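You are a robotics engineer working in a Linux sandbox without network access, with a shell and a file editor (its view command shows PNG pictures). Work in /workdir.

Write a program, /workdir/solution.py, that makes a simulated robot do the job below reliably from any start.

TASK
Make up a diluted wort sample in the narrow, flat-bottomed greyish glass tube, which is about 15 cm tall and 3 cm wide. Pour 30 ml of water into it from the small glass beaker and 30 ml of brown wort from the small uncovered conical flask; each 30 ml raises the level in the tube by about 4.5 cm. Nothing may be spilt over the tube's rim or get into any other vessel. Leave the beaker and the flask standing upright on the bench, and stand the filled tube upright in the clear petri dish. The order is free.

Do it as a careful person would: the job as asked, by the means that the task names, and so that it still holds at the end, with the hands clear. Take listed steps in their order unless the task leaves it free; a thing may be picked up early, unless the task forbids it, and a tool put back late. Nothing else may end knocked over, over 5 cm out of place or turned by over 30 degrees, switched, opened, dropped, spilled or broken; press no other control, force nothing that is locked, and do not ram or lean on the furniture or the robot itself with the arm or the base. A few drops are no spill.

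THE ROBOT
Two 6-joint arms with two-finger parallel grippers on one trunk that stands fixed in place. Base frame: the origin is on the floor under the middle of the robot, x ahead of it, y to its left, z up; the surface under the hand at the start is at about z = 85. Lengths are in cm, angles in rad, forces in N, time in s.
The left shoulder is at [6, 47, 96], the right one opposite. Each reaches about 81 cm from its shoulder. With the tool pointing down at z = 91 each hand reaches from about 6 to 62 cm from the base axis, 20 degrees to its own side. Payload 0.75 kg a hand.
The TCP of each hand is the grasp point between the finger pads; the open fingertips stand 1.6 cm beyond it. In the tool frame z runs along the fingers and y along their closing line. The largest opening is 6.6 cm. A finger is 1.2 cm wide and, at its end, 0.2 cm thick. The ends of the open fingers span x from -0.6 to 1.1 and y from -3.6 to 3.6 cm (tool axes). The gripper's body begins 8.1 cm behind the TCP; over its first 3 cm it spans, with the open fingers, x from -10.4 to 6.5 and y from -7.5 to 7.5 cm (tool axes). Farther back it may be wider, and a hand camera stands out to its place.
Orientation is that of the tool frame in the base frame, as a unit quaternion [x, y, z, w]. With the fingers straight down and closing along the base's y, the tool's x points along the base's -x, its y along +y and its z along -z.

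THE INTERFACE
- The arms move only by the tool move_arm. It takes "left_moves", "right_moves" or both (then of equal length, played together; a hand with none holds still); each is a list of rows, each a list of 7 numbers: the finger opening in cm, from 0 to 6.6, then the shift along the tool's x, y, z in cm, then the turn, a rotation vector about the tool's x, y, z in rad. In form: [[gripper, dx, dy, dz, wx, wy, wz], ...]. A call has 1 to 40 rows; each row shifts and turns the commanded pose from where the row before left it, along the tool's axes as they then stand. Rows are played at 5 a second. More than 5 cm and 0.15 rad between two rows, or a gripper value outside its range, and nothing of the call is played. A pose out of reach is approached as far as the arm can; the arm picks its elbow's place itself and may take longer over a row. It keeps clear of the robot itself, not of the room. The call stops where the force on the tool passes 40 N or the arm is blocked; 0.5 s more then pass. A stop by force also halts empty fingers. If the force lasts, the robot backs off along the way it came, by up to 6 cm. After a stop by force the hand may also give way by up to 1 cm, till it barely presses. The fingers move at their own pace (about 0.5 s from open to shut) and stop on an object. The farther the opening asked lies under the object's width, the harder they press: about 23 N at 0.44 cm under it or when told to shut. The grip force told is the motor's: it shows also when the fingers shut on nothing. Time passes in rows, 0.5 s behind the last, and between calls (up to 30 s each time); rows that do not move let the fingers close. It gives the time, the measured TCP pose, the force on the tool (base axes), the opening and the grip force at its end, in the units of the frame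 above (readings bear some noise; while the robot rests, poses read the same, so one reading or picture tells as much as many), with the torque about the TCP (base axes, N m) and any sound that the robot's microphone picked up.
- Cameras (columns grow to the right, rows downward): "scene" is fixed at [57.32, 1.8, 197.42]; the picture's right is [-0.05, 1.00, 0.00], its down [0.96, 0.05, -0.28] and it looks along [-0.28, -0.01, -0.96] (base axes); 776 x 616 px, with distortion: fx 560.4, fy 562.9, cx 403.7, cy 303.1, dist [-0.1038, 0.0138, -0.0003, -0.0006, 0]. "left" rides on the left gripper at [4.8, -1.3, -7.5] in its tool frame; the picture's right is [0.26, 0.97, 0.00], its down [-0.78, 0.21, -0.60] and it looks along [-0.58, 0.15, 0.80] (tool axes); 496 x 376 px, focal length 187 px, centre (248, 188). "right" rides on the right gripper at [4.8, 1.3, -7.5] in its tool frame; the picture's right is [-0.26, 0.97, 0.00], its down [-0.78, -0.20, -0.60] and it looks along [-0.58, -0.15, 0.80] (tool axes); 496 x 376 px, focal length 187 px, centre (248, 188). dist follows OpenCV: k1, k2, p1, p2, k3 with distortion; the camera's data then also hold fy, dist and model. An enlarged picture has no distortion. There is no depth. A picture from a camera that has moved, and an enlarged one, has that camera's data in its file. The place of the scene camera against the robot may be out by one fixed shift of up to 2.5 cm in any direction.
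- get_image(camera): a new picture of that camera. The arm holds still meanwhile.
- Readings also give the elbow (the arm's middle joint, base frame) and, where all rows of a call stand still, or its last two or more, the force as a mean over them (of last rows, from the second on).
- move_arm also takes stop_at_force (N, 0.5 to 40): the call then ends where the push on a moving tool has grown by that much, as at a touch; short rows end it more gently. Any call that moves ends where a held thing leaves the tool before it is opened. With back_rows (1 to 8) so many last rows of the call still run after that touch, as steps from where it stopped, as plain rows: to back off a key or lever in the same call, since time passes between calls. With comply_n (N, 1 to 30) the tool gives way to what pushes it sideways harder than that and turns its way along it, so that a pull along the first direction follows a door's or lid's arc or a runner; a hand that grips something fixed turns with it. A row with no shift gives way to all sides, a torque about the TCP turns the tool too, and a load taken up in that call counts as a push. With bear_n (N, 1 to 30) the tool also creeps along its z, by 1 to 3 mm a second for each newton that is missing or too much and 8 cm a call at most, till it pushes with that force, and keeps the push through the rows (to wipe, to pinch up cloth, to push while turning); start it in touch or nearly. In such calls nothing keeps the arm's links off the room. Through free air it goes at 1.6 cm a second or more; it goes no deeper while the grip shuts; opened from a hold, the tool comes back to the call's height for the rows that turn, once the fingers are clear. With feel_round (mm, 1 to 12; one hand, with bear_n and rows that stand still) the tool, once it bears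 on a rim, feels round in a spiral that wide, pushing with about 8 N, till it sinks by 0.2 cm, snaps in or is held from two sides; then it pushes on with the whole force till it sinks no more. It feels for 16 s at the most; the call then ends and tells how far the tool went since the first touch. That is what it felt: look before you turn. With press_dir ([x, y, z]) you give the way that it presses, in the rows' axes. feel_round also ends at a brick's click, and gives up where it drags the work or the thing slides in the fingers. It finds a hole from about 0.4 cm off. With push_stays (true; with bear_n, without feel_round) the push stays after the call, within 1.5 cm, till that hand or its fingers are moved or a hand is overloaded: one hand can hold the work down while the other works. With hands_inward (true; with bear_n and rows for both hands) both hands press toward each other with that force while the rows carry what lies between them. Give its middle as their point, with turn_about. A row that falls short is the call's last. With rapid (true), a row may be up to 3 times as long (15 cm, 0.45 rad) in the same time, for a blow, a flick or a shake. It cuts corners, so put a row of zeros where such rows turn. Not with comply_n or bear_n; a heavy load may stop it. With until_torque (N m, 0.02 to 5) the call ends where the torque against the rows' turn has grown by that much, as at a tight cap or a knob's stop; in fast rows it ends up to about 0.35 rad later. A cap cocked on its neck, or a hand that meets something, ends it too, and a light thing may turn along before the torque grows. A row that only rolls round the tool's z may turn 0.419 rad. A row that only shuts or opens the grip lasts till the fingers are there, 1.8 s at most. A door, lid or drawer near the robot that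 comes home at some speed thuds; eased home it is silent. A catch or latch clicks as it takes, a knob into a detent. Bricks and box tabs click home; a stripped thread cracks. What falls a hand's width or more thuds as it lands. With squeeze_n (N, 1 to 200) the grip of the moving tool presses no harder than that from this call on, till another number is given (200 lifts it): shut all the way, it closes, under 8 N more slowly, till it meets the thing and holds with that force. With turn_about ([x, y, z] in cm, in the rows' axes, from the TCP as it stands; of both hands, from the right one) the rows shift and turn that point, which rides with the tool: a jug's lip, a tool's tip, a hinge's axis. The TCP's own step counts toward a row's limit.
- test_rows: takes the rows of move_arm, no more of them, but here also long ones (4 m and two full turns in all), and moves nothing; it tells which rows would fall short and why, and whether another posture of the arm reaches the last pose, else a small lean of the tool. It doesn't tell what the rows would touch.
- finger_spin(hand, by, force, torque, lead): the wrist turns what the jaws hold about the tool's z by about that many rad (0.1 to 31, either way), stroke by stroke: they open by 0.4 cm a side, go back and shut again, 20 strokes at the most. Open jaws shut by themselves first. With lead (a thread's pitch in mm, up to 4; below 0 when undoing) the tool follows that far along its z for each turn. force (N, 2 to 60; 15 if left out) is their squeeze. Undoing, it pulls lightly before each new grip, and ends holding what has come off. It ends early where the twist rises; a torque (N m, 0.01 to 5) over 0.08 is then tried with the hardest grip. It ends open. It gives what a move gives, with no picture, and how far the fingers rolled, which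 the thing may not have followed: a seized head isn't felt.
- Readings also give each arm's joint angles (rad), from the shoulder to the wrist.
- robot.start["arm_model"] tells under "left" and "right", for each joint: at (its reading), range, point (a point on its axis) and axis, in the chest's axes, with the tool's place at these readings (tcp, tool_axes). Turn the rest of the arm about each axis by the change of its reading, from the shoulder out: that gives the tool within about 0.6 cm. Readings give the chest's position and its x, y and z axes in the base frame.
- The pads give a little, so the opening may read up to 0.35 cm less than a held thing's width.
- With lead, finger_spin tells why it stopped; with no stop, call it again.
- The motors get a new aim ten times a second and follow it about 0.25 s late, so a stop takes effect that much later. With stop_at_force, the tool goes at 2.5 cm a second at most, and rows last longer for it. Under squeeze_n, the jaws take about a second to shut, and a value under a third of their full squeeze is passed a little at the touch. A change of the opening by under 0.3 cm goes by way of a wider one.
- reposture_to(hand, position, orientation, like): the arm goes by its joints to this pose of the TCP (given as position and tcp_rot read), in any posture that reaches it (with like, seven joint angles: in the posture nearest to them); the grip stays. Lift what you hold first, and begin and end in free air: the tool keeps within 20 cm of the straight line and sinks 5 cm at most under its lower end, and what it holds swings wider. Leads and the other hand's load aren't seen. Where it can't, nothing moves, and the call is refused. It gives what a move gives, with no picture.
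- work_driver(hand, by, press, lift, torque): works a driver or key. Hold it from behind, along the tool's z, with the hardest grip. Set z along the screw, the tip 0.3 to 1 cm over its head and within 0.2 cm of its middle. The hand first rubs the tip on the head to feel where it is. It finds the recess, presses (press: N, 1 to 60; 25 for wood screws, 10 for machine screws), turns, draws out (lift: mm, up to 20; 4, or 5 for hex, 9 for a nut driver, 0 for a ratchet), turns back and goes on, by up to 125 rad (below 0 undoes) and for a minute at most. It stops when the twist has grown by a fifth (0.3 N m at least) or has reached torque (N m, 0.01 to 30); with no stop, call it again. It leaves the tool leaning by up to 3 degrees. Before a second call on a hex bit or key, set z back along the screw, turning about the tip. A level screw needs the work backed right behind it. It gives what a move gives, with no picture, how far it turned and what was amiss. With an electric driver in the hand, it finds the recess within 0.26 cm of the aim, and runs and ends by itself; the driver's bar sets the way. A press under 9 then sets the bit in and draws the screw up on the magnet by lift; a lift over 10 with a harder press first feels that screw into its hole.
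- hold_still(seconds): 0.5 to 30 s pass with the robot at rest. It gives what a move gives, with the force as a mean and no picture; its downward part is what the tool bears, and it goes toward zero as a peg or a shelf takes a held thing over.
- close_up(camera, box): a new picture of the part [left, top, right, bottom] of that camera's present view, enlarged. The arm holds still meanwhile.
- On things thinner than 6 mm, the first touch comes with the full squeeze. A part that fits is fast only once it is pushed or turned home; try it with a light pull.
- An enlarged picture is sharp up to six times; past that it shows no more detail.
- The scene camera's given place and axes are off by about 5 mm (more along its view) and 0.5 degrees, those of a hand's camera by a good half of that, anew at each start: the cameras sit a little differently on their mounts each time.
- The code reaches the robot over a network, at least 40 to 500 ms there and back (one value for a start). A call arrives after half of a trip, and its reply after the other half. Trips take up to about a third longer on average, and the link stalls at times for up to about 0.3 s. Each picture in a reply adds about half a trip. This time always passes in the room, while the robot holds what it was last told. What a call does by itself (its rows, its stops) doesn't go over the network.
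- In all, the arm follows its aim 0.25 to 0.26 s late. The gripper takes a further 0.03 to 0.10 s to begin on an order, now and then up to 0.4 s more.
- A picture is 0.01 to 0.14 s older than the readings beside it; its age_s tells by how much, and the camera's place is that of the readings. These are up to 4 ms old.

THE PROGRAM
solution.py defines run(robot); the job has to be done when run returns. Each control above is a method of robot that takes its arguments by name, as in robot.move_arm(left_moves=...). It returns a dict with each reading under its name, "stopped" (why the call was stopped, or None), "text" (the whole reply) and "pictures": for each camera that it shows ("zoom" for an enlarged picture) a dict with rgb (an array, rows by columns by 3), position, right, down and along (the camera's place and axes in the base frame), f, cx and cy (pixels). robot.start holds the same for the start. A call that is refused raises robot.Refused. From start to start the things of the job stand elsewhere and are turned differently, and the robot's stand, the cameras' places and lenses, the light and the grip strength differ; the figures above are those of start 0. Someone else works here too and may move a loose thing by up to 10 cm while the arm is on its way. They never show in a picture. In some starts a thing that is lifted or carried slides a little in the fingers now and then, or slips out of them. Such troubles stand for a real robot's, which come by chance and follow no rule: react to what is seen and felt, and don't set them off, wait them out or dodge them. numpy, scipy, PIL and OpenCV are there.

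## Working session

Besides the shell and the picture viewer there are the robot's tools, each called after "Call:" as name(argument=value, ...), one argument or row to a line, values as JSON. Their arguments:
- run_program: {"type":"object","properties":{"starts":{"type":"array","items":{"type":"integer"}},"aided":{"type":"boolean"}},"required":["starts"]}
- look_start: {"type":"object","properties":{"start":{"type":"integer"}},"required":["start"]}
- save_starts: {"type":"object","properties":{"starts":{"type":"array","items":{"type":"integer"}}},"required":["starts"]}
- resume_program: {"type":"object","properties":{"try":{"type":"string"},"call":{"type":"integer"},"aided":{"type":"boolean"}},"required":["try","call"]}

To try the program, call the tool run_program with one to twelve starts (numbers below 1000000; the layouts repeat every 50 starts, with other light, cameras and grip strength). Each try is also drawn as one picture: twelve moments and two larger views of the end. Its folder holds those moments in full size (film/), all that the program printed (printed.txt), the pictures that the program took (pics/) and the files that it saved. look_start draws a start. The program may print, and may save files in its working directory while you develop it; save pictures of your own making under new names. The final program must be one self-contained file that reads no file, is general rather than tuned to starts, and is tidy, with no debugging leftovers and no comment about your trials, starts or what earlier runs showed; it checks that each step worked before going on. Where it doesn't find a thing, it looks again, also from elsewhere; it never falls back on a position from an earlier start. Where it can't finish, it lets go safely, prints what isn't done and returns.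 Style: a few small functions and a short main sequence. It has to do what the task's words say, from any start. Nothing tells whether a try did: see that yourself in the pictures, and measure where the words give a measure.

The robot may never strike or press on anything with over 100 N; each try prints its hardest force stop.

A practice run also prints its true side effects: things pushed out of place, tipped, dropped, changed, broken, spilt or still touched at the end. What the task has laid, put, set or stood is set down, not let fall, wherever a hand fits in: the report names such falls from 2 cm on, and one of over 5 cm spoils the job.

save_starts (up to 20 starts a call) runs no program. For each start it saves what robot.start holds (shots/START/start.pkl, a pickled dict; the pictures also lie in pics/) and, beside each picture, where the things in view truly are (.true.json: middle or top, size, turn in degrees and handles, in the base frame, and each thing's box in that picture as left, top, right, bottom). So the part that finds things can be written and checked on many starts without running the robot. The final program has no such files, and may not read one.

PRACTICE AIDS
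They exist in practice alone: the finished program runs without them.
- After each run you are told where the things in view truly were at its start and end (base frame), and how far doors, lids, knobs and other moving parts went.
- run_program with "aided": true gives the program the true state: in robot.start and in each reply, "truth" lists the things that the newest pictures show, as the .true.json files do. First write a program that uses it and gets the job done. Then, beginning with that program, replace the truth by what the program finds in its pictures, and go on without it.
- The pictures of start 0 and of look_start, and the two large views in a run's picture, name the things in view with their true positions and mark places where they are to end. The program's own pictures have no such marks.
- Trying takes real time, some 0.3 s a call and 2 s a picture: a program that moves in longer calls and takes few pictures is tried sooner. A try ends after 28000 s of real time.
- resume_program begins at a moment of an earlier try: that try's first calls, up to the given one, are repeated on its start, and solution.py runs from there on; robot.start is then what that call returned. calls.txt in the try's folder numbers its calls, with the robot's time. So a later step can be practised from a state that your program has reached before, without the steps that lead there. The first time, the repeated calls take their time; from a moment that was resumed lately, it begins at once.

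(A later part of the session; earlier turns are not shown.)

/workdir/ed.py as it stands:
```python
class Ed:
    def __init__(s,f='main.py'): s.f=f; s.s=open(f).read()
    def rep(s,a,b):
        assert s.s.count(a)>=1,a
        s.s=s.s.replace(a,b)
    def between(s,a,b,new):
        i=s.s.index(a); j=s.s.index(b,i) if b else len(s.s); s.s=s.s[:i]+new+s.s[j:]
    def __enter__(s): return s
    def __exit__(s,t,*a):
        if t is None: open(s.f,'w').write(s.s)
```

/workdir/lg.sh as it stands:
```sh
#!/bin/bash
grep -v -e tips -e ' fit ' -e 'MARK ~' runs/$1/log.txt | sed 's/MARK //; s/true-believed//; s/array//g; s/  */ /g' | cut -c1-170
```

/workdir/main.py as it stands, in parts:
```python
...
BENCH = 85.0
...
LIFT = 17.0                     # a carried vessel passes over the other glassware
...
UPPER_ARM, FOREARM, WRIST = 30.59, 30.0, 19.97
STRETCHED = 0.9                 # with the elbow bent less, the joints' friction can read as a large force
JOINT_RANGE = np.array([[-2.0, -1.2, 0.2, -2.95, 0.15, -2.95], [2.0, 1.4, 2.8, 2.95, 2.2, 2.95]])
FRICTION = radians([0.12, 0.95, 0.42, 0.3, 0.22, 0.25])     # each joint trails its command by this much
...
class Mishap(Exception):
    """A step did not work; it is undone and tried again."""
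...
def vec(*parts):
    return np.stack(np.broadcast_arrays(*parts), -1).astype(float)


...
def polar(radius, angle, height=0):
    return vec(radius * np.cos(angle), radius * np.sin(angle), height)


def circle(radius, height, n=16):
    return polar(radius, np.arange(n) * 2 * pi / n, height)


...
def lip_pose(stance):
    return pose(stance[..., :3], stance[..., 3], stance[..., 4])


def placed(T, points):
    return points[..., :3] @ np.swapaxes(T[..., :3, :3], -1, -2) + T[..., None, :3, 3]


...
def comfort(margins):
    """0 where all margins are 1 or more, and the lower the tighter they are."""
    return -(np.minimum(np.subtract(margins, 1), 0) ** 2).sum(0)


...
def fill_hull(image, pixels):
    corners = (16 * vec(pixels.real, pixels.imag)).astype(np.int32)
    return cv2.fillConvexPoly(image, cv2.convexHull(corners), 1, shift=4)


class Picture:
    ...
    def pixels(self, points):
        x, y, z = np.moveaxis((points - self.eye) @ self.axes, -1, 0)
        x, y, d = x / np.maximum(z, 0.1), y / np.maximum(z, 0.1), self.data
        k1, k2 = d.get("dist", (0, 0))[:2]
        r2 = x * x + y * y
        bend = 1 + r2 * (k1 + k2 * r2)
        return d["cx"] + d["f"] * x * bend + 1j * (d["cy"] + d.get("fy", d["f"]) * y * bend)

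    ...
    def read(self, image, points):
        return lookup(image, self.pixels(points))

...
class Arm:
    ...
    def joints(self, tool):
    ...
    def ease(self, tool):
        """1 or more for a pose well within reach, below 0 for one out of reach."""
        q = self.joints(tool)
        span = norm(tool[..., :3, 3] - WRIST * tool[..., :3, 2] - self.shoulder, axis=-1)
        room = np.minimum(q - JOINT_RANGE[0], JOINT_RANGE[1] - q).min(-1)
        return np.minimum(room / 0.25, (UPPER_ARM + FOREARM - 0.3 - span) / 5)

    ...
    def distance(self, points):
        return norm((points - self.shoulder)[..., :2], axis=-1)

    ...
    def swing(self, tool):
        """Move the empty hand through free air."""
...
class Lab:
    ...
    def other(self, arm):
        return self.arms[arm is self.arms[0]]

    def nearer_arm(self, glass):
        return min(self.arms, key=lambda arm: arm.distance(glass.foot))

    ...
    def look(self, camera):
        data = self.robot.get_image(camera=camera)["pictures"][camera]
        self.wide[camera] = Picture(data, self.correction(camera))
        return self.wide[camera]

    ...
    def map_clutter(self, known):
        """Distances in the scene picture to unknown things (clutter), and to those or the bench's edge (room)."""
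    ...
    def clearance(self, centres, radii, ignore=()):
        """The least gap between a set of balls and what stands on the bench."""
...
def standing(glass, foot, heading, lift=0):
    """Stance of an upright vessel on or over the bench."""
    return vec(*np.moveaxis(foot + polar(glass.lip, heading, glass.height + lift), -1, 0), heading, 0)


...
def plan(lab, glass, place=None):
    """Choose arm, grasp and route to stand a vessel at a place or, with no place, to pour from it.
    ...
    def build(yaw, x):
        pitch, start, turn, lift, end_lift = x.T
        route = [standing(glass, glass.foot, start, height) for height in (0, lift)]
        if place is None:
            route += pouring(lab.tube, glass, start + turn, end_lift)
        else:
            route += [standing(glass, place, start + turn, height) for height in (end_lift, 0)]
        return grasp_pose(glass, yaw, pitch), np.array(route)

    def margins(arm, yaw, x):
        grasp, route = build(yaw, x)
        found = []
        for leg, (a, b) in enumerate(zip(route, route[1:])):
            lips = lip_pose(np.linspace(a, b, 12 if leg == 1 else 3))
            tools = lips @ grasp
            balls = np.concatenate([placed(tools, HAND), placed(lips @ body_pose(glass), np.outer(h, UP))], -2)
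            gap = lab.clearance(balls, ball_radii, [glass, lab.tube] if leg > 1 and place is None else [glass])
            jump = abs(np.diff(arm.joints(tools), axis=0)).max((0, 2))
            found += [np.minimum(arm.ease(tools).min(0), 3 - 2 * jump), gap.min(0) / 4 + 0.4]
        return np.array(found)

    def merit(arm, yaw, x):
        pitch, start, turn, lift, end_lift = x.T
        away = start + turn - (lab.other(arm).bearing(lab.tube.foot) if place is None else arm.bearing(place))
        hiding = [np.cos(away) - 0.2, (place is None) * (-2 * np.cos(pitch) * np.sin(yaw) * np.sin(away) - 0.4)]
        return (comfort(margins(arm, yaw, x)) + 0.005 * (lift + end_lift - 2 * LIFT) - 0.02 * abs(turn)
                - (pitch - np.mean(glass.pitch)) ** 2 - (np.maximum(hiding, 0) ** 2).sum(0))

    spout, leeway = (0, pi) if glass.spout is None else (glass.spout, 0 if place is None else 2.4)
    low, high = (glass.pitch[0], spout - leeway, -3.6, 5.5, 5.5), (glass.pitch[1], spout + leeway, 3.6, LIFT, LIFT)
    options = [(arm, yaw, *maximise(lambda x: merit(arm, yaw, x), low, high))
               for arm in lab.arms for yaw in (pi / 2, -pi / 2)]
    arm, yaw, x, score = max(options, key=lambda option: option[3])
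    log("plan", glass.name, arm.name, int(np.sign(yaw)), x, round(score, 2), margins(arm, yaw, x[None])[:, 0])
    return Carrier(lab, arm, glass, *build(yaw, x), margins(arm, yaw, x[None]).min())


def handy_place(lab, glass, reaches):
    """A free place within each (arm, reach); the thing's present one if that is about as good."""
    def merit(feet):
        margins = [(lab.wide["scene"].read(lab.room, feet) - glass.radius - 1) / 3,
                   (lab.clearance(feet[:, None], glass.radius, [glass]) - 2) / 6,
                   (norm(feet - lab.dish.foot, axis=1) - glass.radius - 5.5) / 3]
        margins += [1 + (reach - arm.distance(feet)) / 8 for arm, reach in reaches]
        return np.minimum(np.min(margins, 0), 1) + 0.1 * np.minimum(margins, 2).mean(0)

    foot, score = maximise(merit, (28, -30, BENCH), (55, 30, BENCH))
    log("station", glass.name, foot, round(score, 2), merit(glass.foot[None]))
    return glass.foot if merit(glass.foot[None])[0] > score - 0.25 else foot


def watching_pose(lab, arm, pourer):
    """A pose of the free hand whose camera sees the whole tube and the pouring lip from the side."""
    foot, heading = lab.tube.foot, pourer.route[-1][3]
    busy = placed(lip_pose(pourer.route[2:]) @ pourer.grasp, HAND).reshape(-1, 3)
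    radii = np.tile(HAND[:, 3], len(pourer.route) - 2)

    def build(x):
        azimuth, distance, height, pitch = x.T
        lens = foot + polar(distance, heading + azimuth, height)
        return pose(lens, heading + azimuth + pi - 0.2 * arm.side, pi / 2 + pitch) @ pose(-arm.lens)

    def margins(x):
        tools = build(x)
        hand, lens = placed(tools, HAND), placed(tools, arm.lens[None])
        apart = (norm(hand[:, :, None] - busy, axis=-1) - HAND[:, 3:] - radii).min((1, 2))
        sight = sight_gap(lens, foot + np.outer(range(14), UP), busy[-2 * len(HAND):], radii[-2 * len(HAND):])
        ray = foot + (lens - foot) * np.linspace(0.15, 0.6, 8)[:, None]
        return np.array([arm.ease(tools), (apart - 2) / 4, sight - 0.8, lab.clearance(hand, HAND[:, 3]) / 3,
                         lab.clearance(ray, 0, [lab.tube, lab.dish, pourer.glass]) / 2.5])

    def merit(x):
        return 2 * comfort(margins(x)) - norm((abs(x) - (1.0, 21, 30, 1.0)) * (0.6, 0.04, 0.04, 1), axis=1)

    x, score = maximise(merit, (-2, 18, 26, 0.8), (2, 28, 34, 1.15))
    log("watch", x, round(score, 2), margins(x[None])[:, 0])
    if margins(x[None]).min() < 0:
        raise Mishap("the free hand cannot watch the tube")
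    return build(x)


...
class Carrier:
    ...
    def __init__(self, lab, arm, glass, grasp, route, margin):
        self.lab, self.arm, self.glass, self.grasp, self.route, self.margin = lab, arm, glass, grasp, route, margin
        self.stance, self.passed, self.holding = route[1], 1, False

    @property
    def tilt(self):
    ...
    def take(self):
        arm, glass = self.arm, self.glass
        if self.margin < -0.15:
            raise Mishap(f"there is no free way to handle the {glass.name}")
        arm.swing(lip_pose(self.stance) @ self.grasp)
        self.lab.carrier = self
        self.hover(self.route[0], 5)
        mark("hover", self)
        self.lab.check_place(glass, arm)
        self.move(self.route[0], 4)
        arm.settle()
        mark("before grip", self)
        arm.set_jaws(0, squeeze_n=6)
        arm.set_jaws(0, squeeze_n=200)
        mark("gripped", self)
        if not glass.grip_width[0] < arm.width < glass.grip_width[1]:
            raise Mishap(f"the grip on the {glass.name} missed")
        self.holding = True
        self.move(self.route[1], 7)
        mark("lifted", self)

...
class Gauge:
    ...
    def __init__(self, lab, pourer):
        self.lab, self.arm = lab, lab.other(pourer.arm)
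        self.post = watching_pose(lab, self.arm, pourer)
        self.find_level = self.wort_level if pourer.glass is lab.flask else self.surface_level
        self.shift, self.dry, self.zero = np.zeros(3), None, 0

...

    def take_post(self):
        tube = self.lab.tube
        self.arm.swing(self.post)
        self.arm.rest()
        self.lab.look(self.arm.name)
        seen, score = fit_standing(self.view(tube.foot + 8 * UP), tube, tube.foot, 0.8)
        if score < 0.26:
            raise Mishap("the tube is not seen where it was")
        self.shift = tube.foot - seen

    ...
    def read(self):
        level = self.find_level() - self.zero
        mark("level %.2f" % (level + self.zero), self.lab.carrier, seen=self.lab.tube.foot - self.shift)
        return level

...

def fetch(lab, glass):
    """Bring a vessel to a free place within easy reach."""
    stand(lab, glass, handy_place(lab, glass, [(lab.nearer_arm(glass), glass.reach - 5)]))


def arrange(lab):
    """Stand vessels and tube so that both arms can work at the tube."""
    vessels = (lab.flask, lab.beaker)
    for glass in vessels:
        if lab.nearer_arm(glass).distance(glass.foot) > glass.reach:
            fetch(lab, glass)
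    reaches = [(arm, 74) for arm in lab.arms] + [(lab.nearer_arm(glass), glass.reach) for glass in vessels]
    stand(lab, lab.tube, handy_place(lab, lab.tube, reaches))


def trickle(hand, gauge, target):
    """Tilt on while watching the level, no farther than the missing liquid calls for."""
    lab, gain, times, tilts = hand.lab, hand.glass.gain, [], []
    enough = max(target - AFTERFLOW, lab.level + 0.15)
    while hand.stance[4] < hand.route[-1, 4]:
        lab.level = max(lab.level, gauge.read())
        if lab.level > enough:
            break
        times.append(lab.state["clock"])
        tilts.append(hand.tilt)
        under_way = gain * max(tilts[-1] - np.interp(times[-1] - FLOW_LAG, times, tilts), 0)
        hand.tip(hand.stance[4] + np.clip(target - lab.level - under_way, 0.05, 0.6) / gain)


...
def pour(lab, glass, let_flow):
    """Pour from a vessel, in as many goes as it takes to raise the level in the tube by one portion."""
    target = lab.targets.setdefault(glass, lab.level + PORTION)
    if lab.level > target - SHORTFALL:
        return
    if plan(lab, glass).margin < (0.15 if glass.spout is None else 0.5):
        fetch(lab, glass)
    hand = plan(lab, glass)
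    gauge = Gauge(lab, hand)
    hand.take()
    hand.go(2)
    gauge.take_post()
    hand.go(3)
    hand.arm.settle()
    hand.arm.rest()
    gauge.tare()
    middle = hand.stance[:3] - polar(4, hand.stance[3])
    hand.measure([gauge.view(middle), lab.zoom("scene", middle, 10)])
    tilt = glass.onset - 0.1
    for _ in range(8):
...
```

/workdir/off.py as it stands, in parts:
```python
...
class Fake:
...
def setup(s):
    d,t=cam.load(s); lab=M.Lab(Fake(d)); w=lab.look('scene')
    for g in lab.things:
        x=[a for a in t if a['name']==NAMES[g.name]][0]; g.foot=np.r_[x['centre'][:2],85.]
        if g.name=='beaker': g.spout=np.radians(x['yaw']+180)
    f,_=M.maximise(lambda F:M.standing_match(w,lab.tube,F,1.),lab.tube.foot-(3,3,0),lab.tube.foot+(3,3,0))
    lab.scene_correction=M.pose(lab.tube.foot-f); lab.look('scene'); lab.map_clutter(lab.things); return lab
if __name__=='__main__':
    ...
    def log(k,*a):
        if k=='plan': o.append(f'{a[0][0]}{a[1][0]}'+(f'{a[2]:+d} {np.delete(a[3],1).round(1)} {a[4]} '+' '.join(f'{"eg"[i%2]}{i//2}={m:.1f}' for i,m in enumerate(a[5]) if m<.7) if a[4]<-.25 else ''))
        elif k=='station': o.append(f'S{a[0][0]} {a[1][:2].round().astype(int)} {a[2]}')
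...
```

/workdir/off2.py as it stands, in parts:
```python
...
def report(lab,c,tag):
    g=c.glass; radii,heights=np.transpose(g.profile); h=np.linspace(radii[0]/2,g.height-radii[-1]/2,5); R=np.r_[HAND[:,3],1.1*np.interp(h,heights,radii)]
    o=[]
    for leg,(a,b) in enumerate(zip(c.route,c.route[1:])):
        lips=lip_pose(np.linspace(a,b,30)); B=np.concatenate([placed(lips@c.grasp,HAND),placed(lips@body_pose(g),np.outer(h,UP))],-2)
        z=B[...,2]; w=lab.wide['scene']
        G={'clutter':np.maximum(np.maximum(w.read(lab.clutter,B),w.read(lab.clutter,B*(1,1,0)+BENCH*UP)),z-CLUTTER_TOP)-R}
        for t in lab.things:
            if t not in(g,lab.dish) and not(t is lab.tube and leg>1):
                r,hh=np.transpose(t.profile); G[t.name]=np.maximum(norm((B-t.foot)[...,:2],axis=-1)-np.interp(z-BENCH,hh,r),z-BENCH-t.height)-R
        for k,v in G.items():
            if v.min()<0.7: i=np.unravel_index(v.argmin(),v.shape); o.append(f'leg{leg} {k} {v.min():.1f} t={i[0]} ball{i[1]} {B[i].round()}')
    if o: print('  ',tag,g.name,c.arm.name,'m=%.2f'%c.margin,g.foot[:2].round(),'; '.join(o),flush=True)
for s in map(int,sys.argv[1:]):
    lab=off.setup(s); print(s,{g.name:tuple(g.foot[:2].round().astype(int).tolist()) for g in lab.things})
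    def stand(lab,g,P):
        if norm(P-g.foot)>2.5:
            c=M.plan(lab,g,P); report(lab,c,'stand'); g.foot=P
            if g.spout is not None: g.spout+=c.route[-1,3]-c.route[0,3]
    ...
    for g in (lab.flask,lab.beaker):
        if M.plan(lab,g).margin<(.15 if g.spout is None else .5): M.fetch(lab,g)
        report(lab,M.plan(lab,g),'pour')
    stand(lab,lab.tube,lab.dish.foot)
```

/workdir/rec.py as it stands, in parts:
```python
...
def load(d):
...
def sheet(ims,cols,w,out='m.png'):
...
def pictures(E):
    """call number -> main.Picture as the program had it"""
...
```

View /workdir/m.png

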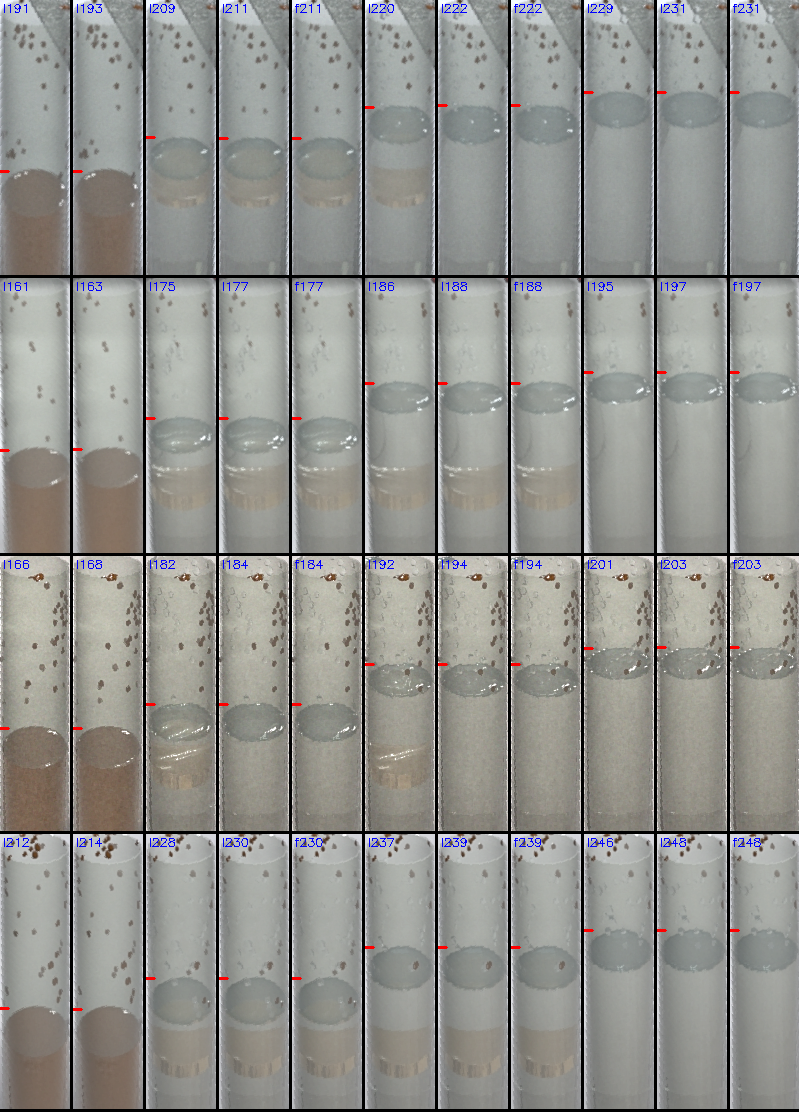

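```bash
cd /workdir && ./lg.sh 022_start5 | tail -12; python3 - <<'E'
import rec,numpy as np,cv2,main as M
from main import *
E=rec.load('runs/022_start5'); P=rec.pictures(E)
print([(n,[e for e in E if e['n']==n and 'kw' in e][0]['kw'].get('camera')) for n in P if n>280])
for e in E:
    if 281<=e['n']<=291 and 'read' in e: r=e['read']; print(e['n'],e['call'],r['left_position'],r['left_contact_force'],r['left_wrist_torque'],r['left_joint angles'],r['left_elbow'])
ns=[n for n in P if n>280 and [e for e in E if e['n']==n and 'kw' in e][0]['call']=='get_image']
ims=[]
for n in ns:
    p=P[n]()
    if p.camera=='scene':
        c=p.pixels(vec(58,15,95)); ims.append(p.rgb[int(c.imag)-130:int(c.imag)+130,int(c.real)-170:int(c.real)+170,::-1])
rec.sheet([ims[0],ims[2]],2,750)
E
```

```text
#306 t=448 released tube w=6.60 tilt 0.6 true 0 [-0.65 0.57 0.3 ] lag [0.14 0.1 0.2 ]
#314 t=460 survey [('flask', ([ 0.96, -0.99])), ('beaker', ([ 0.45, -0.91])), ('dish', ([ 0.47, -1.22])), ('tube', ([ 0.6 , -0.81]))]
#314 t=460 plan tube left 1 [ 0.17 -2.13 0.39 17. 5.51] -1.73 [1.75 2.48 0.42 0.47 0.42 0.29]
#318 t=478 hover tube w=6.60 tilt 0.2 true 0 [-0.68 0.77 -5.05] lag [0.07 0.06 0.05]
#321 t=480 before grip tube w=6.60 tilt 0.1 true 0 [-0.45 0.92 -0.01] lag [-0.14 -0.1 0.01]
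#323 t=482 gripped tube w=2.75 tilt 0.1 true 1 [-0.41 0.88 0.15] lag [-0.09 0.04 -0.15]
#324 t=486 lifted tube w=2.75 tilt 0.7 true 0 [-0.69 0.81 0.08] lag [-0.19 -0.24 -0.78]
#328 t=491 held tube w=2.75 tilt 0.9 true 2 [-0.66 0.88 0.47] lag [ 0.03 -0.02 -0.17]
#335 t=500 down -0.5 tube w=2.75 tilt 0.4 true 2 [-0.65 0.95 0.49] lag [-0.11 -0.11 0.01]
#338 t=504 released tube w=6.55 tilt 0.4 true 0 [-0.57 0.72 0.77] lag [-0.18 -0.09 -0.27]
#347 t=520 survey [('flask', ([ 0.98, -0.97])), ('beaker', ([ 0.45, -0.91])), ('dish', ([ 0.47, -1.23])), ('tube', ([ 0.73, -1.23]))]
#347 t=520 END cpu 45 {'beaker': ([46.8, -19.6, 89.8], 0), 'tube': ([69.2, 8.1, 92.9], 0), 'flask': ([46.1, 33.1, 92.1], 0), 'dish': ([69.5, 8.7, 85.7], 0)}
[(283, 'scene'), (284, 'scene'), (310, 'scene'), (311, 'scene'), (312, 'scene'), (313, 'scene'), (314, 'scene'), (319, 'scene'), (320, 'scene'), (326, 'scene'), (327, 'scene'), (343, 'scene'), (344, 'scene'), (345, 'scene'), (346, 'scene'), (347, 'scene')]
281 move_arm [41.42, -5.42, 113.59] [1.2, -0.3, -9.3] [-0.04, -0.11, -0.27] [1.23, 0.501, 0.0, 1.175, -1.48, 0.927, 1.546] [12.51, 28.5, 119.49]
282 move_arm [69.89, 8.09, 104.58] [-19.8, 15.5, 1.2] [0.12, -0.03, 0.38] [0.681, 0.897, 0.0, 0.752, -1.395, 0.529, 1.407] [27.09, 29.89, 110.1]
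283 get_image [69.89, 8.09, 104.58] [-19.8, 15.5, 1.2] [0.12, -0.03, 0.38] [0.681, 0.897, 0.0, 0.752, -1.395, 0.529, 1.407] [27.09, 29.89, 110.1]
284 close_up [69.89, 8.09, 104.58] [-19.8, 15.5, 1.2] [0.12, -0.03, 0.38] [0.681, 0.897, 0.0, 0.752, -1.395, 0.529, 1.407] [27.09, 29.89, 110.1]
285 move_arm [69.87, 7.96, 103.79] [-0.9, -4.0, 12.3] [0.86, 0.81, 0.83] [0.682, 0.906, 0.0, 0.787, -1.536, 0.524, 1.51] [27.21, 29.81, 109.79]
286 move_arm [69.84, 7.93, 103.75] [5.2, -7.8, 15.2] [1.27, 1.26, 0.6] [0.682, 0.904, 0.0, 0.794, -1.56, 0.522, 1.518] [27.19, 29.8, 109.89]
287 move_arm [69.79, 7.89, 103.68] [10.9, -11.8, 17.4] [1.5, 1.68, 0.75] [0.682, 0.901, 0.0, 0.803, -1.571, 0.517, 1.52] [27.09, 29.8, 109.99]
288 move_arm [69.75, 7.9, 103.49] [-1.2, -0.1, 17.2] [2.06, 1.65, 0.28] [0.682, 0.901, 0.0, 0.803, -1.548, 0.517, 1.485] [27.09, 29.8, 109.99]
289 move_arm [69.71, 7.86, 103.47] [11.5, -10.4, 21.0] [1.78, 1.67, 0.25] [0.682, 0.901, 0.0, 0.806, -1.562, 0.515, 1.491] [27.09, 29.8, 109.99]
290 move_arm [69.71, 7.87, 103.46] [15.1, -10.6, 24.7] [2.27, 2.36, -0.62] [0.682, 0.901, 0.0, 0.81, -1.576, 0.517, 1.497] [27.09, 29.8, 109.99]
291 move_arm [69.66, 7.75, 103.38] [11.4, -8.4, 0.0] [-0.01, 0.24, -0.17] [0.684, 0.901, 0.0, 0.822, -1.63, 0.515, 1.524] [27.09, 29.8, 109.99]
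```

View /workdir/m.png

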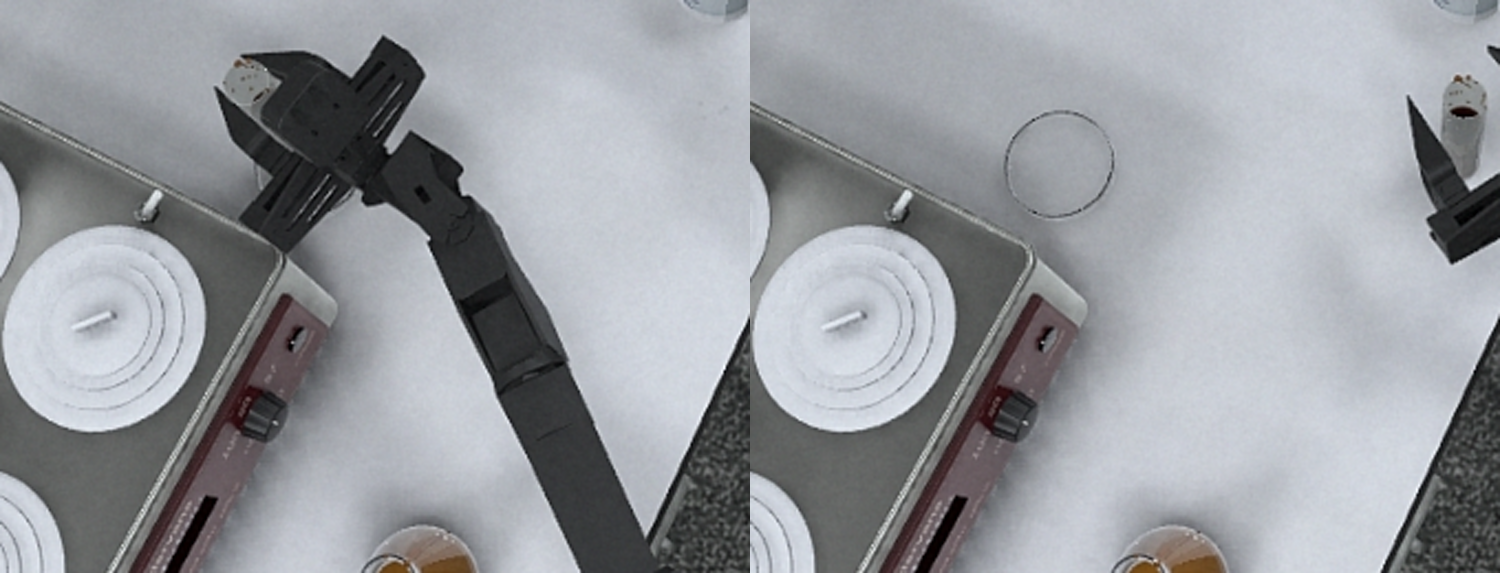

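```bash
cd /workdir && cat > /tmp/e.py <<'E'
import sys; sys.path.insert(0,'/workdir')
from ed import Ed
with Ed() as e:
    e.rep("return np.minimum(room / 0.25, (UPPER_ARM + FOREARM - 0.3 - span) / 5)","return np.min([room / 0.25, q[..., 2] / STRETCHED, UPPER_ARM + FOREARM - span], 0)")
    e.rep("[[-2.0, -1.2, 0.2,","[[-2.0, -1.2, 0.25,")
    e.rep("gap.min(0) / 4 + 0.4]","gap.min(0) / 2.5]")
    e.rep("(0.15 if glass.spout is None else 0.5)","(0 if glass.spout is None else 0.4)")
    e.rep("self.margin < -0.15","self.margin < -0.6")
    e.rep("""        pitch, start, turn, lift, end_lift = x.T
        route = [""","""        pitch, start, turn, lift, end_lift, *aside = x.T
        route = [""")
    e.rep("standing(glass, place, start + turn, height)","standing(glass, place + vec(*aside, 0), start + turn, height)")
    e.rep("""        pitch, start, turn, lift, end_lift = x.T
        away""","""        pitch, start, turn, lift, end_lift, *aside = x.T
        away""")
    e.rep("""        return (comfort(margins(arm, yaw, x)) + 0.005 * (lift + end_lift - 2 * LIFT) - 0.02 * abs(turn)
                - (pitch - np.mean(glass.pitch)) ** 2 - (np.maximum(hiding, 0) ** 2).sum(0))
""","""        flaws = [pitch - np.mean(glass.pitch), 0.4 * np.hypot(*aside), *np.maximum(hiding, 0)]
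        return comfort(margins(arm, yaw, x)) - np.square(flaws).sum(0) + 0.005 * (lift + end_lift) - 0.02 * abs(turn)
""")
    e.rep("    low, high = (glass.pitch[0], spout - leeway, -3.6, 5.5, 5.5), (glass.pitch[1], spout + leeway, 3.6, LIFT, LIFT)\n","    low, high = np.transpose([glass.pitch, (spout - leeway, spout + leeway), (-3.6, 3.6),\n                              (5.5, LIFT), (5.5, LIFT), (-0.8, 0.8), (-0.8, 0.8)])\n")
for f in('off.py','off2.py'):
    with Ed(f) as e: e.rep("(.15 if g.spout is None else .5)","(0 if g.spout is None else .4)")
with Ed('off2.py') as e:
    e.rep("v.min()<0.7","v.min()<1"); e.rep("    if o: print(","    el=c.arm.joints(lip_pose(c.route)@c.grasp)[:,2].min()\n    if el<.6: o.append('elbow %.2f'%el)\n    if o: print(s,")
    e.rep("; print(s,{g.name:tuple(g.foot[:2].round().astype(int).tolist()) for g in lab.things})","")
    e.rep("report(lab,M.plan(lab,g),'pour')","c=M.plan(lab,g); report(lab,c,'pour')\n        try: M.watching_pose(lab,lab.other(c.arm),c)\n        except Mishap: print(s,'NO WATCH',g.name)")
with Ed('off.py') as e:
    e.rep("lab.look('scene'); lab.map_clutter(lab.things); return lab","""w=lab.look('scene'); hands=np.zeros_like(w.bench)
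    for a in lab.arms: M.fill_hull(hands,w.pixels((M.placed(a.tool,M.HAND)[:,None]+M.circle(7,0)).reshape(-1,3)))
    if s in(5,): w.bench|=hands&cv2.dilate((w.black>.5).astype(np.uint8),np.ones((15,15)))
    lab.map_clutter(lab.things); return lab""")
E
python3 /tmp/e.py; (timeout 570 python3 off2.py $(seq 0 19) > o1.txt & timeout 570 python3 off2.py $(seq 20 39) > o2.txt; wait); cat o1.txt o2.txt | sed 's/\. / /g; s/  */ /g' | cut -c1-200
```

```text
1 pour flask left m=0.38 [46 18.] leg3 beaker 0.9 t=29 ball7 [42 -3 99.]
2 stand flask left m=-0.39 [49 40.] leg0 clutter 0.3 t=0 ball6 [41 34 99.]; leg0 tube -1.0 t=0 ball12 [ 42 23 103.]; leg1 tube -0.7 t=11 ball13 [ 44 23 104.]
5 pour flask left m=0.14 [31 16.] leg2 clutter 0.3 t=29 ball14 [ 34 -3 102.]; leg3 clutter 0.3 t=24 ball14 [ 34 -3 104.]; elbow 0.36
5 pour beaker right m=0.37 [ 46 -25.] leg3 clutter 0.8 t=27 ball11 [ 33 -2 111.]
5 stand tube left m=0.25 [43 -7.] leg2 clutter 0.6 t=15 ball6 [ 61 14 103.]; elbow 0.35
9 pour flask left m=0.39 [47 21.] leg3 beaker 1.0 t=29 ball7 [40 -4 99.]
10 stand tube left m=0.41 [40 1.] elbow 0.37
12 pour flask left m=0.37 [42 33.] leg3 beaker 0.9 t=29 ball7 [39 -4 99.]
13 pour flask right m=0.53 [45 19.] elbow 0.48
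13 pour beaker right m=0.54 [35 -8.] elbow 0.57
14 stand beaker left m=0.42 [55 1.] elbow 0.38
14 stand tube right m=0.42 [39 19.] elbow 0.59
17 pour flask left m=0.04 [47 26.] leg0 tube 0.1 t=0 ball6 [40 19 99.]; leg1 clutter 0.9 t=19 ball13 [42 32 99.]; leg1 tube 0.7 t=5 ball9 [ 39 18 103.]
23 stand tube left m=0.37 [47 15.] leg0 beaker 0.9 t=0 ball5 [41 12 97.]; elbow 0.55
24 stand tube left m=0.36 [52 11.] leg0 flask 0.9 t=0 ball6 [ 45 15 103.]
26 pour flask left m=0.36 [44 23.] leg3 beaker 0.9 t=29 ball7 [37 -3 99.]
30 stand tube left m=0.58 [38 20.] elbow 0.52
34 stand tube left m=0.38 [44 16.] leg2 clutter 0.9 t=4 ball4 [ 64 13 109.]; elbow 0.39
36 stand tube right m=0.55 [39 -5.] elbow 0.50
37 pour flask left m=0.32 [53 31.] leg0 beaker 0.8 t=0 ball9 [51 21 95.]; leg1 clutter 0.9 t=7 ball13 [49 28 99.]
38 pour flask left m=0.39 [42 21.] leg3 beaker 1.0 t=29 ball7 [35 -4 99.]
39 pour beaker right m=0.56 [38 -4.] elbow 0.51
```

```bash
cd /workdir && cat > /tmp/e.py <<'E'
import sys; sys.path.insert(0,'/workdir')
from ed import Ed
with Ed() as e:
    e.between("def handy_place(","def watching_pose",'''def handy_places(lab, glass, reaches):
    """Some free places within each (arm, reach), the best first, as (foot, merit); the present one has a bonus."""
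    feet = np.r_[[glass.foot], vec(*np.mgrid[28:55:0.5, -30:30:0.5], BENCH).reshape(-1, 3)]
    margins = [(lab.wide["scene"].read(lab.room, feet) - glass.radius - 1) / 3,
               (lab.clearance(feet[:, None], glass.radius, [glass]) - 2) / 6,
               (norm(feet - lab.dish.foot, axis=1) - glass.radius - 5.5) / 3]
    margins += [1 + (reach - arm.distance(feet)) / 8 for arm, reach in reaches]
    merits = np.minimum(np.min(margins, 0), 1) + 0.1 * np.minimum(margins, 2).mean(0)
    merits[0] += 0.25
    for _ in range(6):
        foot = feet[merits.argmax()]
        yield foot, merits.max()
        merits[norm(feet - foot, axis=1) < 5] = -np.inf


def pouring_place(lab):
    """A place for the tube that is handy for both arms and leaves a free way for the flask."""
    reaches = [(arm, 74) for arm in lab.arms]
    reaches += [(lab.nearer_arm(glass), glass.reach) for glass in (lab.flask, lab.beaker)]
    present, best, best_merit = lab.tube.foot, None, -np.inf
    for lab.tube.foot, merit in list(handy_places(lab, lab.tube, reaches)):
        if merit > best_merit:
            merit += 1.5 * min(plan(lab, lab.flask).margin - 0.75, 0)
            log("station", lab.tube.foot, merit)
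        if merit > best_merit:
            best, best_merit = lab.tube.foot, merit
    lab.tube.foot = present
    return best


''')
    e.rep("    stand(lab, glass, handy_place(lab, glass, [(lab.nearer_arm(glass), glass.reach - 5)]))","    place, _ = next(handy_places(lab, glass, [(lab.nearer_arm(glass), glass.reach - 5)]))\n    stand(lab, glass, place)")
    e.between("    vessels = (lab.flask, lab.beaker)","def trickle",'''    for glass in (lab.flask, lab.beaker):
        if lab.nearer_arm(glass).distance(glass.foot) > glass.reach:
            fetch(lab, glass)
    stand(lab, lab.tube, pouring_place(lab))


''')
with Ed('off.py') as e:
    e.between("    for a in lab.arms: M.fill_hull","    lab.map_clutter(lab.things); return","")
with Ed('off2.py') as e:
    e.rep("report(lab,c,'stand'); g.foot=P","report(lab,c,'stand'); g.foot=P; moves.append(g.name[0]+'%d,%d'%tuple(P[:2]))")
    e.rep("lab=off.setup(s)","lab=off.setup(s); moves=[]")
    e.s+="    print(s,'moves',*moves,flush=True)\n"
E
python3 /tmp/e.py; cat > offall2.sh <<'E'
(python3 off2.py $(seq 0 19) > o1.txt & python3 off2.py $(seq 20 39) > o2.txt; wait); cat o1.txt o2.txt | grep -v moves | sed 's/\. / /g; s/  */ /g' | cut -c1-200; cat o1.txt o2.txt | grep moves | sed 's/ moves/:/' | tr '\n' ';'
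E
bash offall2.sh
```

```text
1 pour beaker right m=0.52 [37 -5.] elbow 0.57
2 pour flask left m=0.31 [49 40.] leg0 clutter 0.8 t=0 ball7 [50 30 99.]; leg3 beaker 0.9 t=29 ball7 [40 11 99.]
2 pour beaker left m=0.12 [40 24.] leg3 clutter 0.3 t=29 ball10 [ 56 16 110.]
2 NO WATCH beaker
5 stand tube left m=-0.48 [38 20.] leg1 clutter -2.4 t=7 ball13 [ 41 12 102.]
5 pour beaker right m=0.55 [ 48 -21.] elbow 0.51
5 stand tube left m=0.48 [ 48 -10.] elbow 0.43
10 stand tube left m=0.47 [44 8.] elbow 0.42
14 stand beaker left m=0.42 [55 1.] elbow 0.38
23 stand tube left m=0.23 [47 14.] leg0 beaker 0.6 t=0 ball7 [37 14 98.]; leg2 clutter 0.8 t=22 ball4 [ 62 17 101.]; elbow 0.44
24 stand tube left m=0.32 [52 11.] leg0 flask 0.8 t=0 ball6 [ 45 15 103.]
34 pour flask left m=0.30 [54 43.] leg1 clutter 0.7 t=6 ball13 [ 51 40 102.]
34 stand tube left m=0.39 [48 14.] leg1 clutter 0.9 t=26 ball2 [ 65 14 106.]; leg2 clutter 1.0 t=0 ball4 [ 64 13 107.]; elbow 0.42
36 stand tube right m=0.52 [39 -4.] elbow 0.47
37 pour flask left m=0.32 [53 31.] leg0 beaker 0.8 t=0 ball6 [46 24 98.]; leg1 clutter 1.0 t=7 ball13 [ 49 28 101.]
39 pour beaker right m=0.57 [38 -4.] elbow 0.51
0: t45,10 t55,-13;1: t53,-10 t61,0;2: b38,8 t48,11 b40,24 t53,3;3: t35,0 t54,4;4: b41,-30 t39,-5 t58,-11;5: b47,-21 t47,-9 t69,8;6: t46,-9 t65,-15;7: t35,-17 t69,-9;8: t40,-1 b50,-30 t55,-2;9: t35,2 t54,-15;10: b42,22 t43,8 t70,10;11: b46,-26 t43,-8 t70,-13;12: t36,-15 t58,-3;13: t34,3 t64,-22;14: b38,6 t59,-17;15: b42,-24 t39,-5 t60,-1;16: t34,11 t62,37;17: t34,-2 t46,-12;18: t35,-16 t48,-9;19: b42,-30 t39,-4 t63,-5;20: b42,-25 t39,-5 t61,-7;21: t36,-15 b47,-21 t58,-16;22: b42,-24 t39,-5 t61,-13;23: t47,14 t67,14;24: t37,-3 t55,-14;25: t35,-1 t54,5;26: t39,0 t55,-21;27: b46,-30 t43,-8 t60,-14;28: t44,-9 t64,-2;29: t35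,-16 t68,-15;30: t39,4 b41,26 t54,-11;31: b40,12 t35,1 t64,-3;32: t35,0 b41,-26 t61,5;33: t34,-17 b43,-30 t55,-2;34: t48,13 t69,9;35: t35,-1 t56,-24;36: b44,-30 t39,-4 t64,4;37: b44,17 t40,5 t57,-17;38: t37,-13 t67,-12;39: t35,-15 t58,-15;
```

```bash
cd /workdir && sed -n '/^def plan/,/^def handy_places/p;/^def watching_pose/,/^class Carrier/p' main.py
```

```text
def plan(lab, glass, place=None):
    """Choose arm, grasp and route to stand a vessel at a place or, with no place, to pour from it.
    While pouring, neither the vessel nor the hand may hide the tube from the other arm."""
    radii, heights = np.transpose(glass.profile)
    h = np.linspace(radii[0] / 2, glass.height - radii[-1] / 2, 5)
    ball_radii = np.r_[HAND[:, 3], 1.1 * np.interp(h, heights, radii)]

    def build(yaw, x):
        pitch, start, turn, lift, end_lift, *aside = x.T
        route = [standing(glass, glass.foot, start, height) for height in (0, lift)]
        if place is None:
            route += pouring(lab.tube, glass, start + turn, end_lift)
        else:
            route += [standing(glass, place + vec(*aside, 0), start + turn, height) for height in (end_lift, 0)]
        return grasp_pose(glass, yaw, pitch), np.array(route)

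    def margins(arm, yaw, x):
        grasp, route = build(yaw, x)
        found = []
        for leg, (a, b) in enumerate(zip(route, route[1:])):
            lips = lip_pose(np.linspace(a, b, 12 if leg == 1 else 3))
            tools = lips @ grasp
            balls = np.concatenate([placed(tools, HAND), placed(lips @ body_pose(glass), np.outer(h, UP))], -2)
            gap = lab.clearance(balls, ball_radii, [glass, lab.tube] if leg > 1 and place is None else [glass])
            jump = abs(np.diff(arm.joints(tools), axis=0)).max((0, 2))
            found += [np.minimum(arm.ease(tools).min(0), 3 - 2 * jump), gap.min(0) / 2.5]
        return np.array(found)

    def merit(arm, yaw, x):
        pitch, start, turn, lift, end_lift, *aside = x.T
        away = start + turn - (lab.other(arm).bearing(lab.tube.foot) if place is None else arm.bearing(place))
        hiding = [np.cos(away) - 0.2, (place is None) * (-2 * np.cos(pitch) * np.sin(yaw) * np.sin(away) - 0.4)]
        flaws = [pitch - np.mean(glass.pitch), 0.4 * np.hypot(*aside), *np.maximum(hiding, 0)]
        return comfort(margins(arm, yaw, x)) - np.square(flaws).sum(0) + 0.005 * (lift + end_lift) - 0.02 * abs(turn)

    spout, leeway = (0, pi) if glass.spout is None else (glass.spout, 0 if place is None else 2.4)
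    low, high = np.transpose([glass.pitch, (spout - leeway, spout + leeway), (-3.6, 3.6),
                              (5.5, LIFT), (5.5, LIFT), (-0.8, 0.8), (-0.8, 0.8)])
    options = [(arm, yaw, *maximise(lambda x: merit(arm, yaw, x), low, high))
               for arm in lab.arms for yaw in (pi / 2, -pi / 2)]
    arm, yaw, x, score = max(options, key=lambda option: option[3])
    log("plan", glass.name, arm.name, int(np.sign(yaw)), x, round(score, 2), margins(arm, yaw, x[None])[:, 0])
    return Carrier(lab, arm, glass, *build(yaw, x), margins(arm, yaw, x[None]).min())


def handy_places(lab, glass, reaches):
def watching_pose(lab, arm, pourer):
    """A pose of the free hand whose camera sees the whole tube and the pouring lip from the side."""
    foot, heading = lab.tube.foot, pourer.route[-1][3]
    busy = placed(lip_pose(pourer.route[2:]) @ pourer.grasp, HAND).reshape(-1, 3)
    radii = np.tile(HAND[:, 3], len(pourer.route) - 2)

    def build(x):
        azimuth, distance, height, pitch = x.T
        lens = foot + polar(distance, heading + azimuth, height)
        return pose(lens, heading + azimuth + pi - 0.2 * arm.side, pi / 2 + pitch) @ pose(-arm.lens)

    def margins(x):
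        tools = build(x)
        hand, lens = placed(tools, HAND), placed(tools, arm.lens[None])
        apart = (norm(hand[:, :, None] - busy, axis=-1) - HAND[:, 3:] - radii).min((1, 2))
        sight = sight_gap(lens, foot + np.outer(range(14), UP), busy[-2 * len(HAND):], radii[-2 * len(HAND):])
        ray = foot + (lens - foot) * np.linspace(0.15, 0.6, 8)[:, None]
        return np.array([arm.ease(tools), (apart - 2) / 4, sight - 0.8, lab.clearance(hand, HAND[:, 3]) / 3,
                         lab.clearance(ray, 0, [lab.tube, lab.dish, pourer.glass]) / 2.5])

    def merit(x):
        return 2 * comfort(margins(x)) - norm((abs(x) - (1.0, 21, 30, 1.0)) * (0.6, 0.04, 0.04, 1), axis=1)

    x, score = maximise(merit, (-2, 18, 26, 0.8), (2, 28, 34, 1.15))
    log("watch", x, round(score, 2), margins(x[None])[:, 0])
    if margins(x[None]).min() < 0:
        raise Mishap("the free hand cannot watch the tube")
    return build(x)


# ---------------------------------------------------------------- handling

class Carrier:
```

```bash
cd /workdir && cat > /tmp/e.py <<'E'
import sys; sys.path.insert(0,'/workdir')
from ed import Ed
with Ed() as e:
    e.rep('''def watching_pose(lab, arm, pourer):
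    """A pose of the free hand whose camera sees the whole tube and the pouring lip from the side."""
    foot, heading = lab.tube.foot, pourer.route[-1][3]
''','''def watching_pose(lab, pourer):
    """A pose of the free hand whose camera sees the whole tube and the pouring lip, and its least margin."""
    arm, foot, heading = lab.other(pourer.arm), lab.tube.foot, pourer.route[-1][3]
''')
    e.rep('''    if margins(x[None]).min() < 0:
        raise Mishap("the free hand cannot watch the tube")
    return build(x)
''','''    return build(x), margins(x[None]).min()


def plan_pour(lab, glass):
    hand = plan(lab, glass)
    hand.watch_from, margin = watching_pose(lab, hand)
    hand.margin = min(hand.margin, margin)
    return hand
''')
    e.rep('''        self.stance, self.passed, self.holding = route[1], 1, False
''','''        self.stance, self.passed, self.holding = route[1], 1, False
        self.watch_from = None          # for a pour, the pose of the other hand
''')
    e.rep("        self.post = watching_pose(lab, self.arm, pourer)\n","")
    e.rep("def take_post(self):","def take_post(self, post):"); e.rep("swing(self.post)","swing(post)"); e.rep("gauge.take_post()","gauge.take_post(hand.watch_from)")
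    e.rep('''    if plan(lab, glass).margin < (0 if glass.spout is None else 0.4):
        fetch(lab, glass)
    hand = plan(lab, glass)
''','''    hand = plan_pour(lab, glass)
    if hand.margin < (0.1 if glass.spout is None else 0.35):
        fetch(lab, glass)
        hand = plan_pour(lab, glass)
''')
    e.rep('''        if merit > best_merit:
            merit += 1.5 * min(plan(lab, lab.flask).margin - 0.75, 0)
            log("station", lab.tube.foot, merit)
''','''        for glass, worst in ((lab.flask, -3), (lab.beaker, -0.5)):
            if merit > best_merit:
                merit += np.clip(1.5 * (plan_pour(lab, glass).margin - 0.7), worst, 0)
                log("station", glass.name, lab.tube.foot, round(merit, 2))
''')
    e.rep("leaves a free way for the flask","leaves a free way for both pours")
    e.between("def fetch(","def arrange",'''def fetch(lab, glass):
    """Bring a vessel to a free place within easy reach."""
    arms = [arm for arm in lab.arms if arm.distance(glass.foot) < glass.reach + 10] or [lab.nearer_arm(glass)]
    places = [next(handy_places(lab, glass, [(arm, glass.reach - 5)])) for arm in arms]
    stand(lab, glass, max(places, key=lambda place: place[1])[0])


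''')
    # order: watching_pose and plan_pour before the places
    i=e.s.index("def handy_places("); j=e.s.index("def watching_pose("); k=e.s.index("# ---------------------------------------------------------------- handling")
    e.s=e.s[:i]+e.s[j:k]+e.s[i:j]+e.s[k:]
with Ed('off2.py') as e:
    e.between("        if M.plan(lab,g).margin<","    stand(lab,lab.tube,lab.dish","""        c=M.plan_pour(lab,g)
        if c.margin<(.1 if g.spout is None else .35): M.fetch(lab,g); c=M.plan_pour(lab,g)
        report(lab,c,'pour')
""")
    e.rep("if o: print(s,","if o or c.margin<.4: print(s,")
    e.rep("v.min()<1:","v.min()<.7:"); e.rep("el<.6","el<.45")
    e.rep("lab=off.setup(s); moves=[]","""lab=off.setup(s%100); moves=[]
    if s>=100:
        rg=np.random.default_rng(s); lab.beaker.spout=rg.uniform(-pi,pi)
        for g in lab.things:
            for _ in range(200):
                f=g.foot+polar(rg.uniform(2,8),rg.uniform(0,7))
                if lab.wide['scene'].read(lab.room,f)>g.radius+2.5 and f[0]<(70 if g is lab.dish else 55) and all(norm(f-o.foot)>g.radius+o.radius+5 for o in lab.things if o is not g): g.foot=f; break""")
E
python3 /tmp/e.py; sed -i 's/seq 0 19/seq ${1}00 ${1}19/; s/seq 20 39/seq ${1}20 ${1}39/' offall2.sh; (bash offall2.sh 0 > /tmp/a.txt 2>&1; bash offall2.sh 1 > /tmp/b.txt 2>&1); cat /tmp/a.txt; echo; cat /tmp/b.txt
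```

```text
Still running in the background as job /tmp/bash_jobs.1000/2babdc38d7c9 (pid 7159).
```

```bash
cat /tmp/bash_jobs.1000/2babdc38d7c9/stdout /tmp/bash_jobs.1000/2babdc38d7c9/stderr
```

```text
2 pour flask left m=0.31 [49 40.] 
5 stand tube left m=-0.51 [38 20.] leg1 clutter -2.0 t=7 ball13 [ 39 13 101.]
5 pour flask left m=0.12 [46 34.] leg1 clutter 0.2 t=16 ball13 [ 49 19 107.]
5 stand tube left m=0.46 [42 -7.] elbow 0.41
10 stand tube left m=0.43 [43 8.] elbow 0.39
14 stand beaker left m=0.42 [55 1.] elbow 0.38
14 stand tube right m=0.36 [40 19.] 
23 stand tube left m=0.21 [46 10.] leg2 clutter 0.5 t=5 ball6 [ 58 17 109.]; elbow 0.39
34 pour flask left m=0.30 [54 43.] 
34 stand tube left m=0.47 [48 14.] elbow 0.43
37 pour flask left m=0.39 [53 31.] 
0: t45,10 t55,-13;1: t53,-10 t61,0;2: b42,-22 t44,-9 t53,3;3: t35,0 t54,4;4: b41,-30 t39,-5 t58,-11;5: b47,-21 t42,-7 t69,8;6: t46,-9 t65,-15;7: t35,-17 t69,-9;8: t40,-1 b50,-30 t55,-2;9: t35,2 t54,-15;10: b42,22 t43,8 t70,10;11: b46,-27 t43,-8 t70,-13;12: t36,-15 t58,-3;13: t34,3 t64,-22;14: b38,6 t40,19 t59,-17;15: b42,-23 t39,-4 t60,-1;16: t34,11 t62,37;17: t34,-2 t46,-12;18: t35,-16 t48,-9;19: b42,-30 t39,-4 t63,-5;20: b42,-25 t39,-5 t61,-7;21: t34,-20 t58,-16;22: b42,-24 t39,-5 t61,-13;23: t46,9 t67,14;24: t37,-3 t55,-14;25: t35,-1 t54,5;26: t39,0 t55,-21;27: b46,-30 t43,-8 t60,-14;28: t44,-9 t64,-2;29: t49,-9 t68,-15;30: t36,10 b41,26 t54,-11;31: b41,-25 t38,-4 t64,-3;32: t35,-18 t61,5;33: t48,-9 t55,-2;34: t48,13 t69,9;35: t35,-1 t56,-24;36: b44,-30 t39,-4 t64,4;37: b44,17 t40,5 t57,-17;38: t37,-13 t67,-12;39: t36,-15 t58,-15;
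102 pour flask left m=0.31 [49 40.] 
105 stand tube left m=-0.48 [40 23.] leg1 clutter -2.5 t=12 ball13 [ 40 13 103.]
117 pour beaker right m=-6.95 [ 40 -26.] leg1 clutter -0.1 t=29 ball13 [ 60 7 104.]; leg2 clutter -0.1 t=1 ball14 [ 58 8 105.]; leg3 clutter -0.1 t=17 ball13 [ 57 9 103.]; elbow 0.00
132 pour beaker right m=0.39 [ 44 -13.] elbow 0.35
100: b41,-26 t39,-4 t56,-21;101: b47,-27 t43,-8 t64,-2;102: b42,-22 t39,-9 t51,0;103: t35,-15 t56,0;104: t36,-2 t65,-8;105: t40,-1 t66,6;106: b50,-30 t39,-7 t63,-13;107: t35,1 t66,-2;108: t39,0 t53,0;109: t48,-9 t50,-18;110: b46,-20 t41,-6 t66,5;111: b46,-27 t43,-8 t69,-5;112: b42,-23 t39,-4 t64,0;113: t35,-17 t58,-23;114: b41,-27 t39,-4 t52,-16;115: b42,-23 t39,-4 t57,-1;116: t34,7 t58,35;117: b40,-26 t51,-9;118: b41,-26 t39,-4 t54,-12;119: b42,-30 t39,-4 t61,-6;120: b42,-25 t39,-5 t57,-4;121: t36,-16 t63,-14;122: b42,-24 t39,-5 t63,-12;123: t35,22 t61,10;124: t35,-1 t57,-12;125: t38,-4 t53,2;126: t34,3 t52,-14;127: b46,-30 t43,-8 t58,-17;128: t36,-1 t67,-4;129: t35,-1 t69,-11;130: t35,8 t60,-14;131: b41,-25 t38,-4 t66,-9;132: t36,-2 t62,3;133: b40,-26 t38,-5 t62,0;134: b46,-22 t41,-6 t66,4;135: t35,0 t53,-19;136: b44,-30 t39,-4 t65,-1;137: b42,9 t39,0 t55,-20;138: t35,-16 t63,-10;139: t35,-16 t61,-16;
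```

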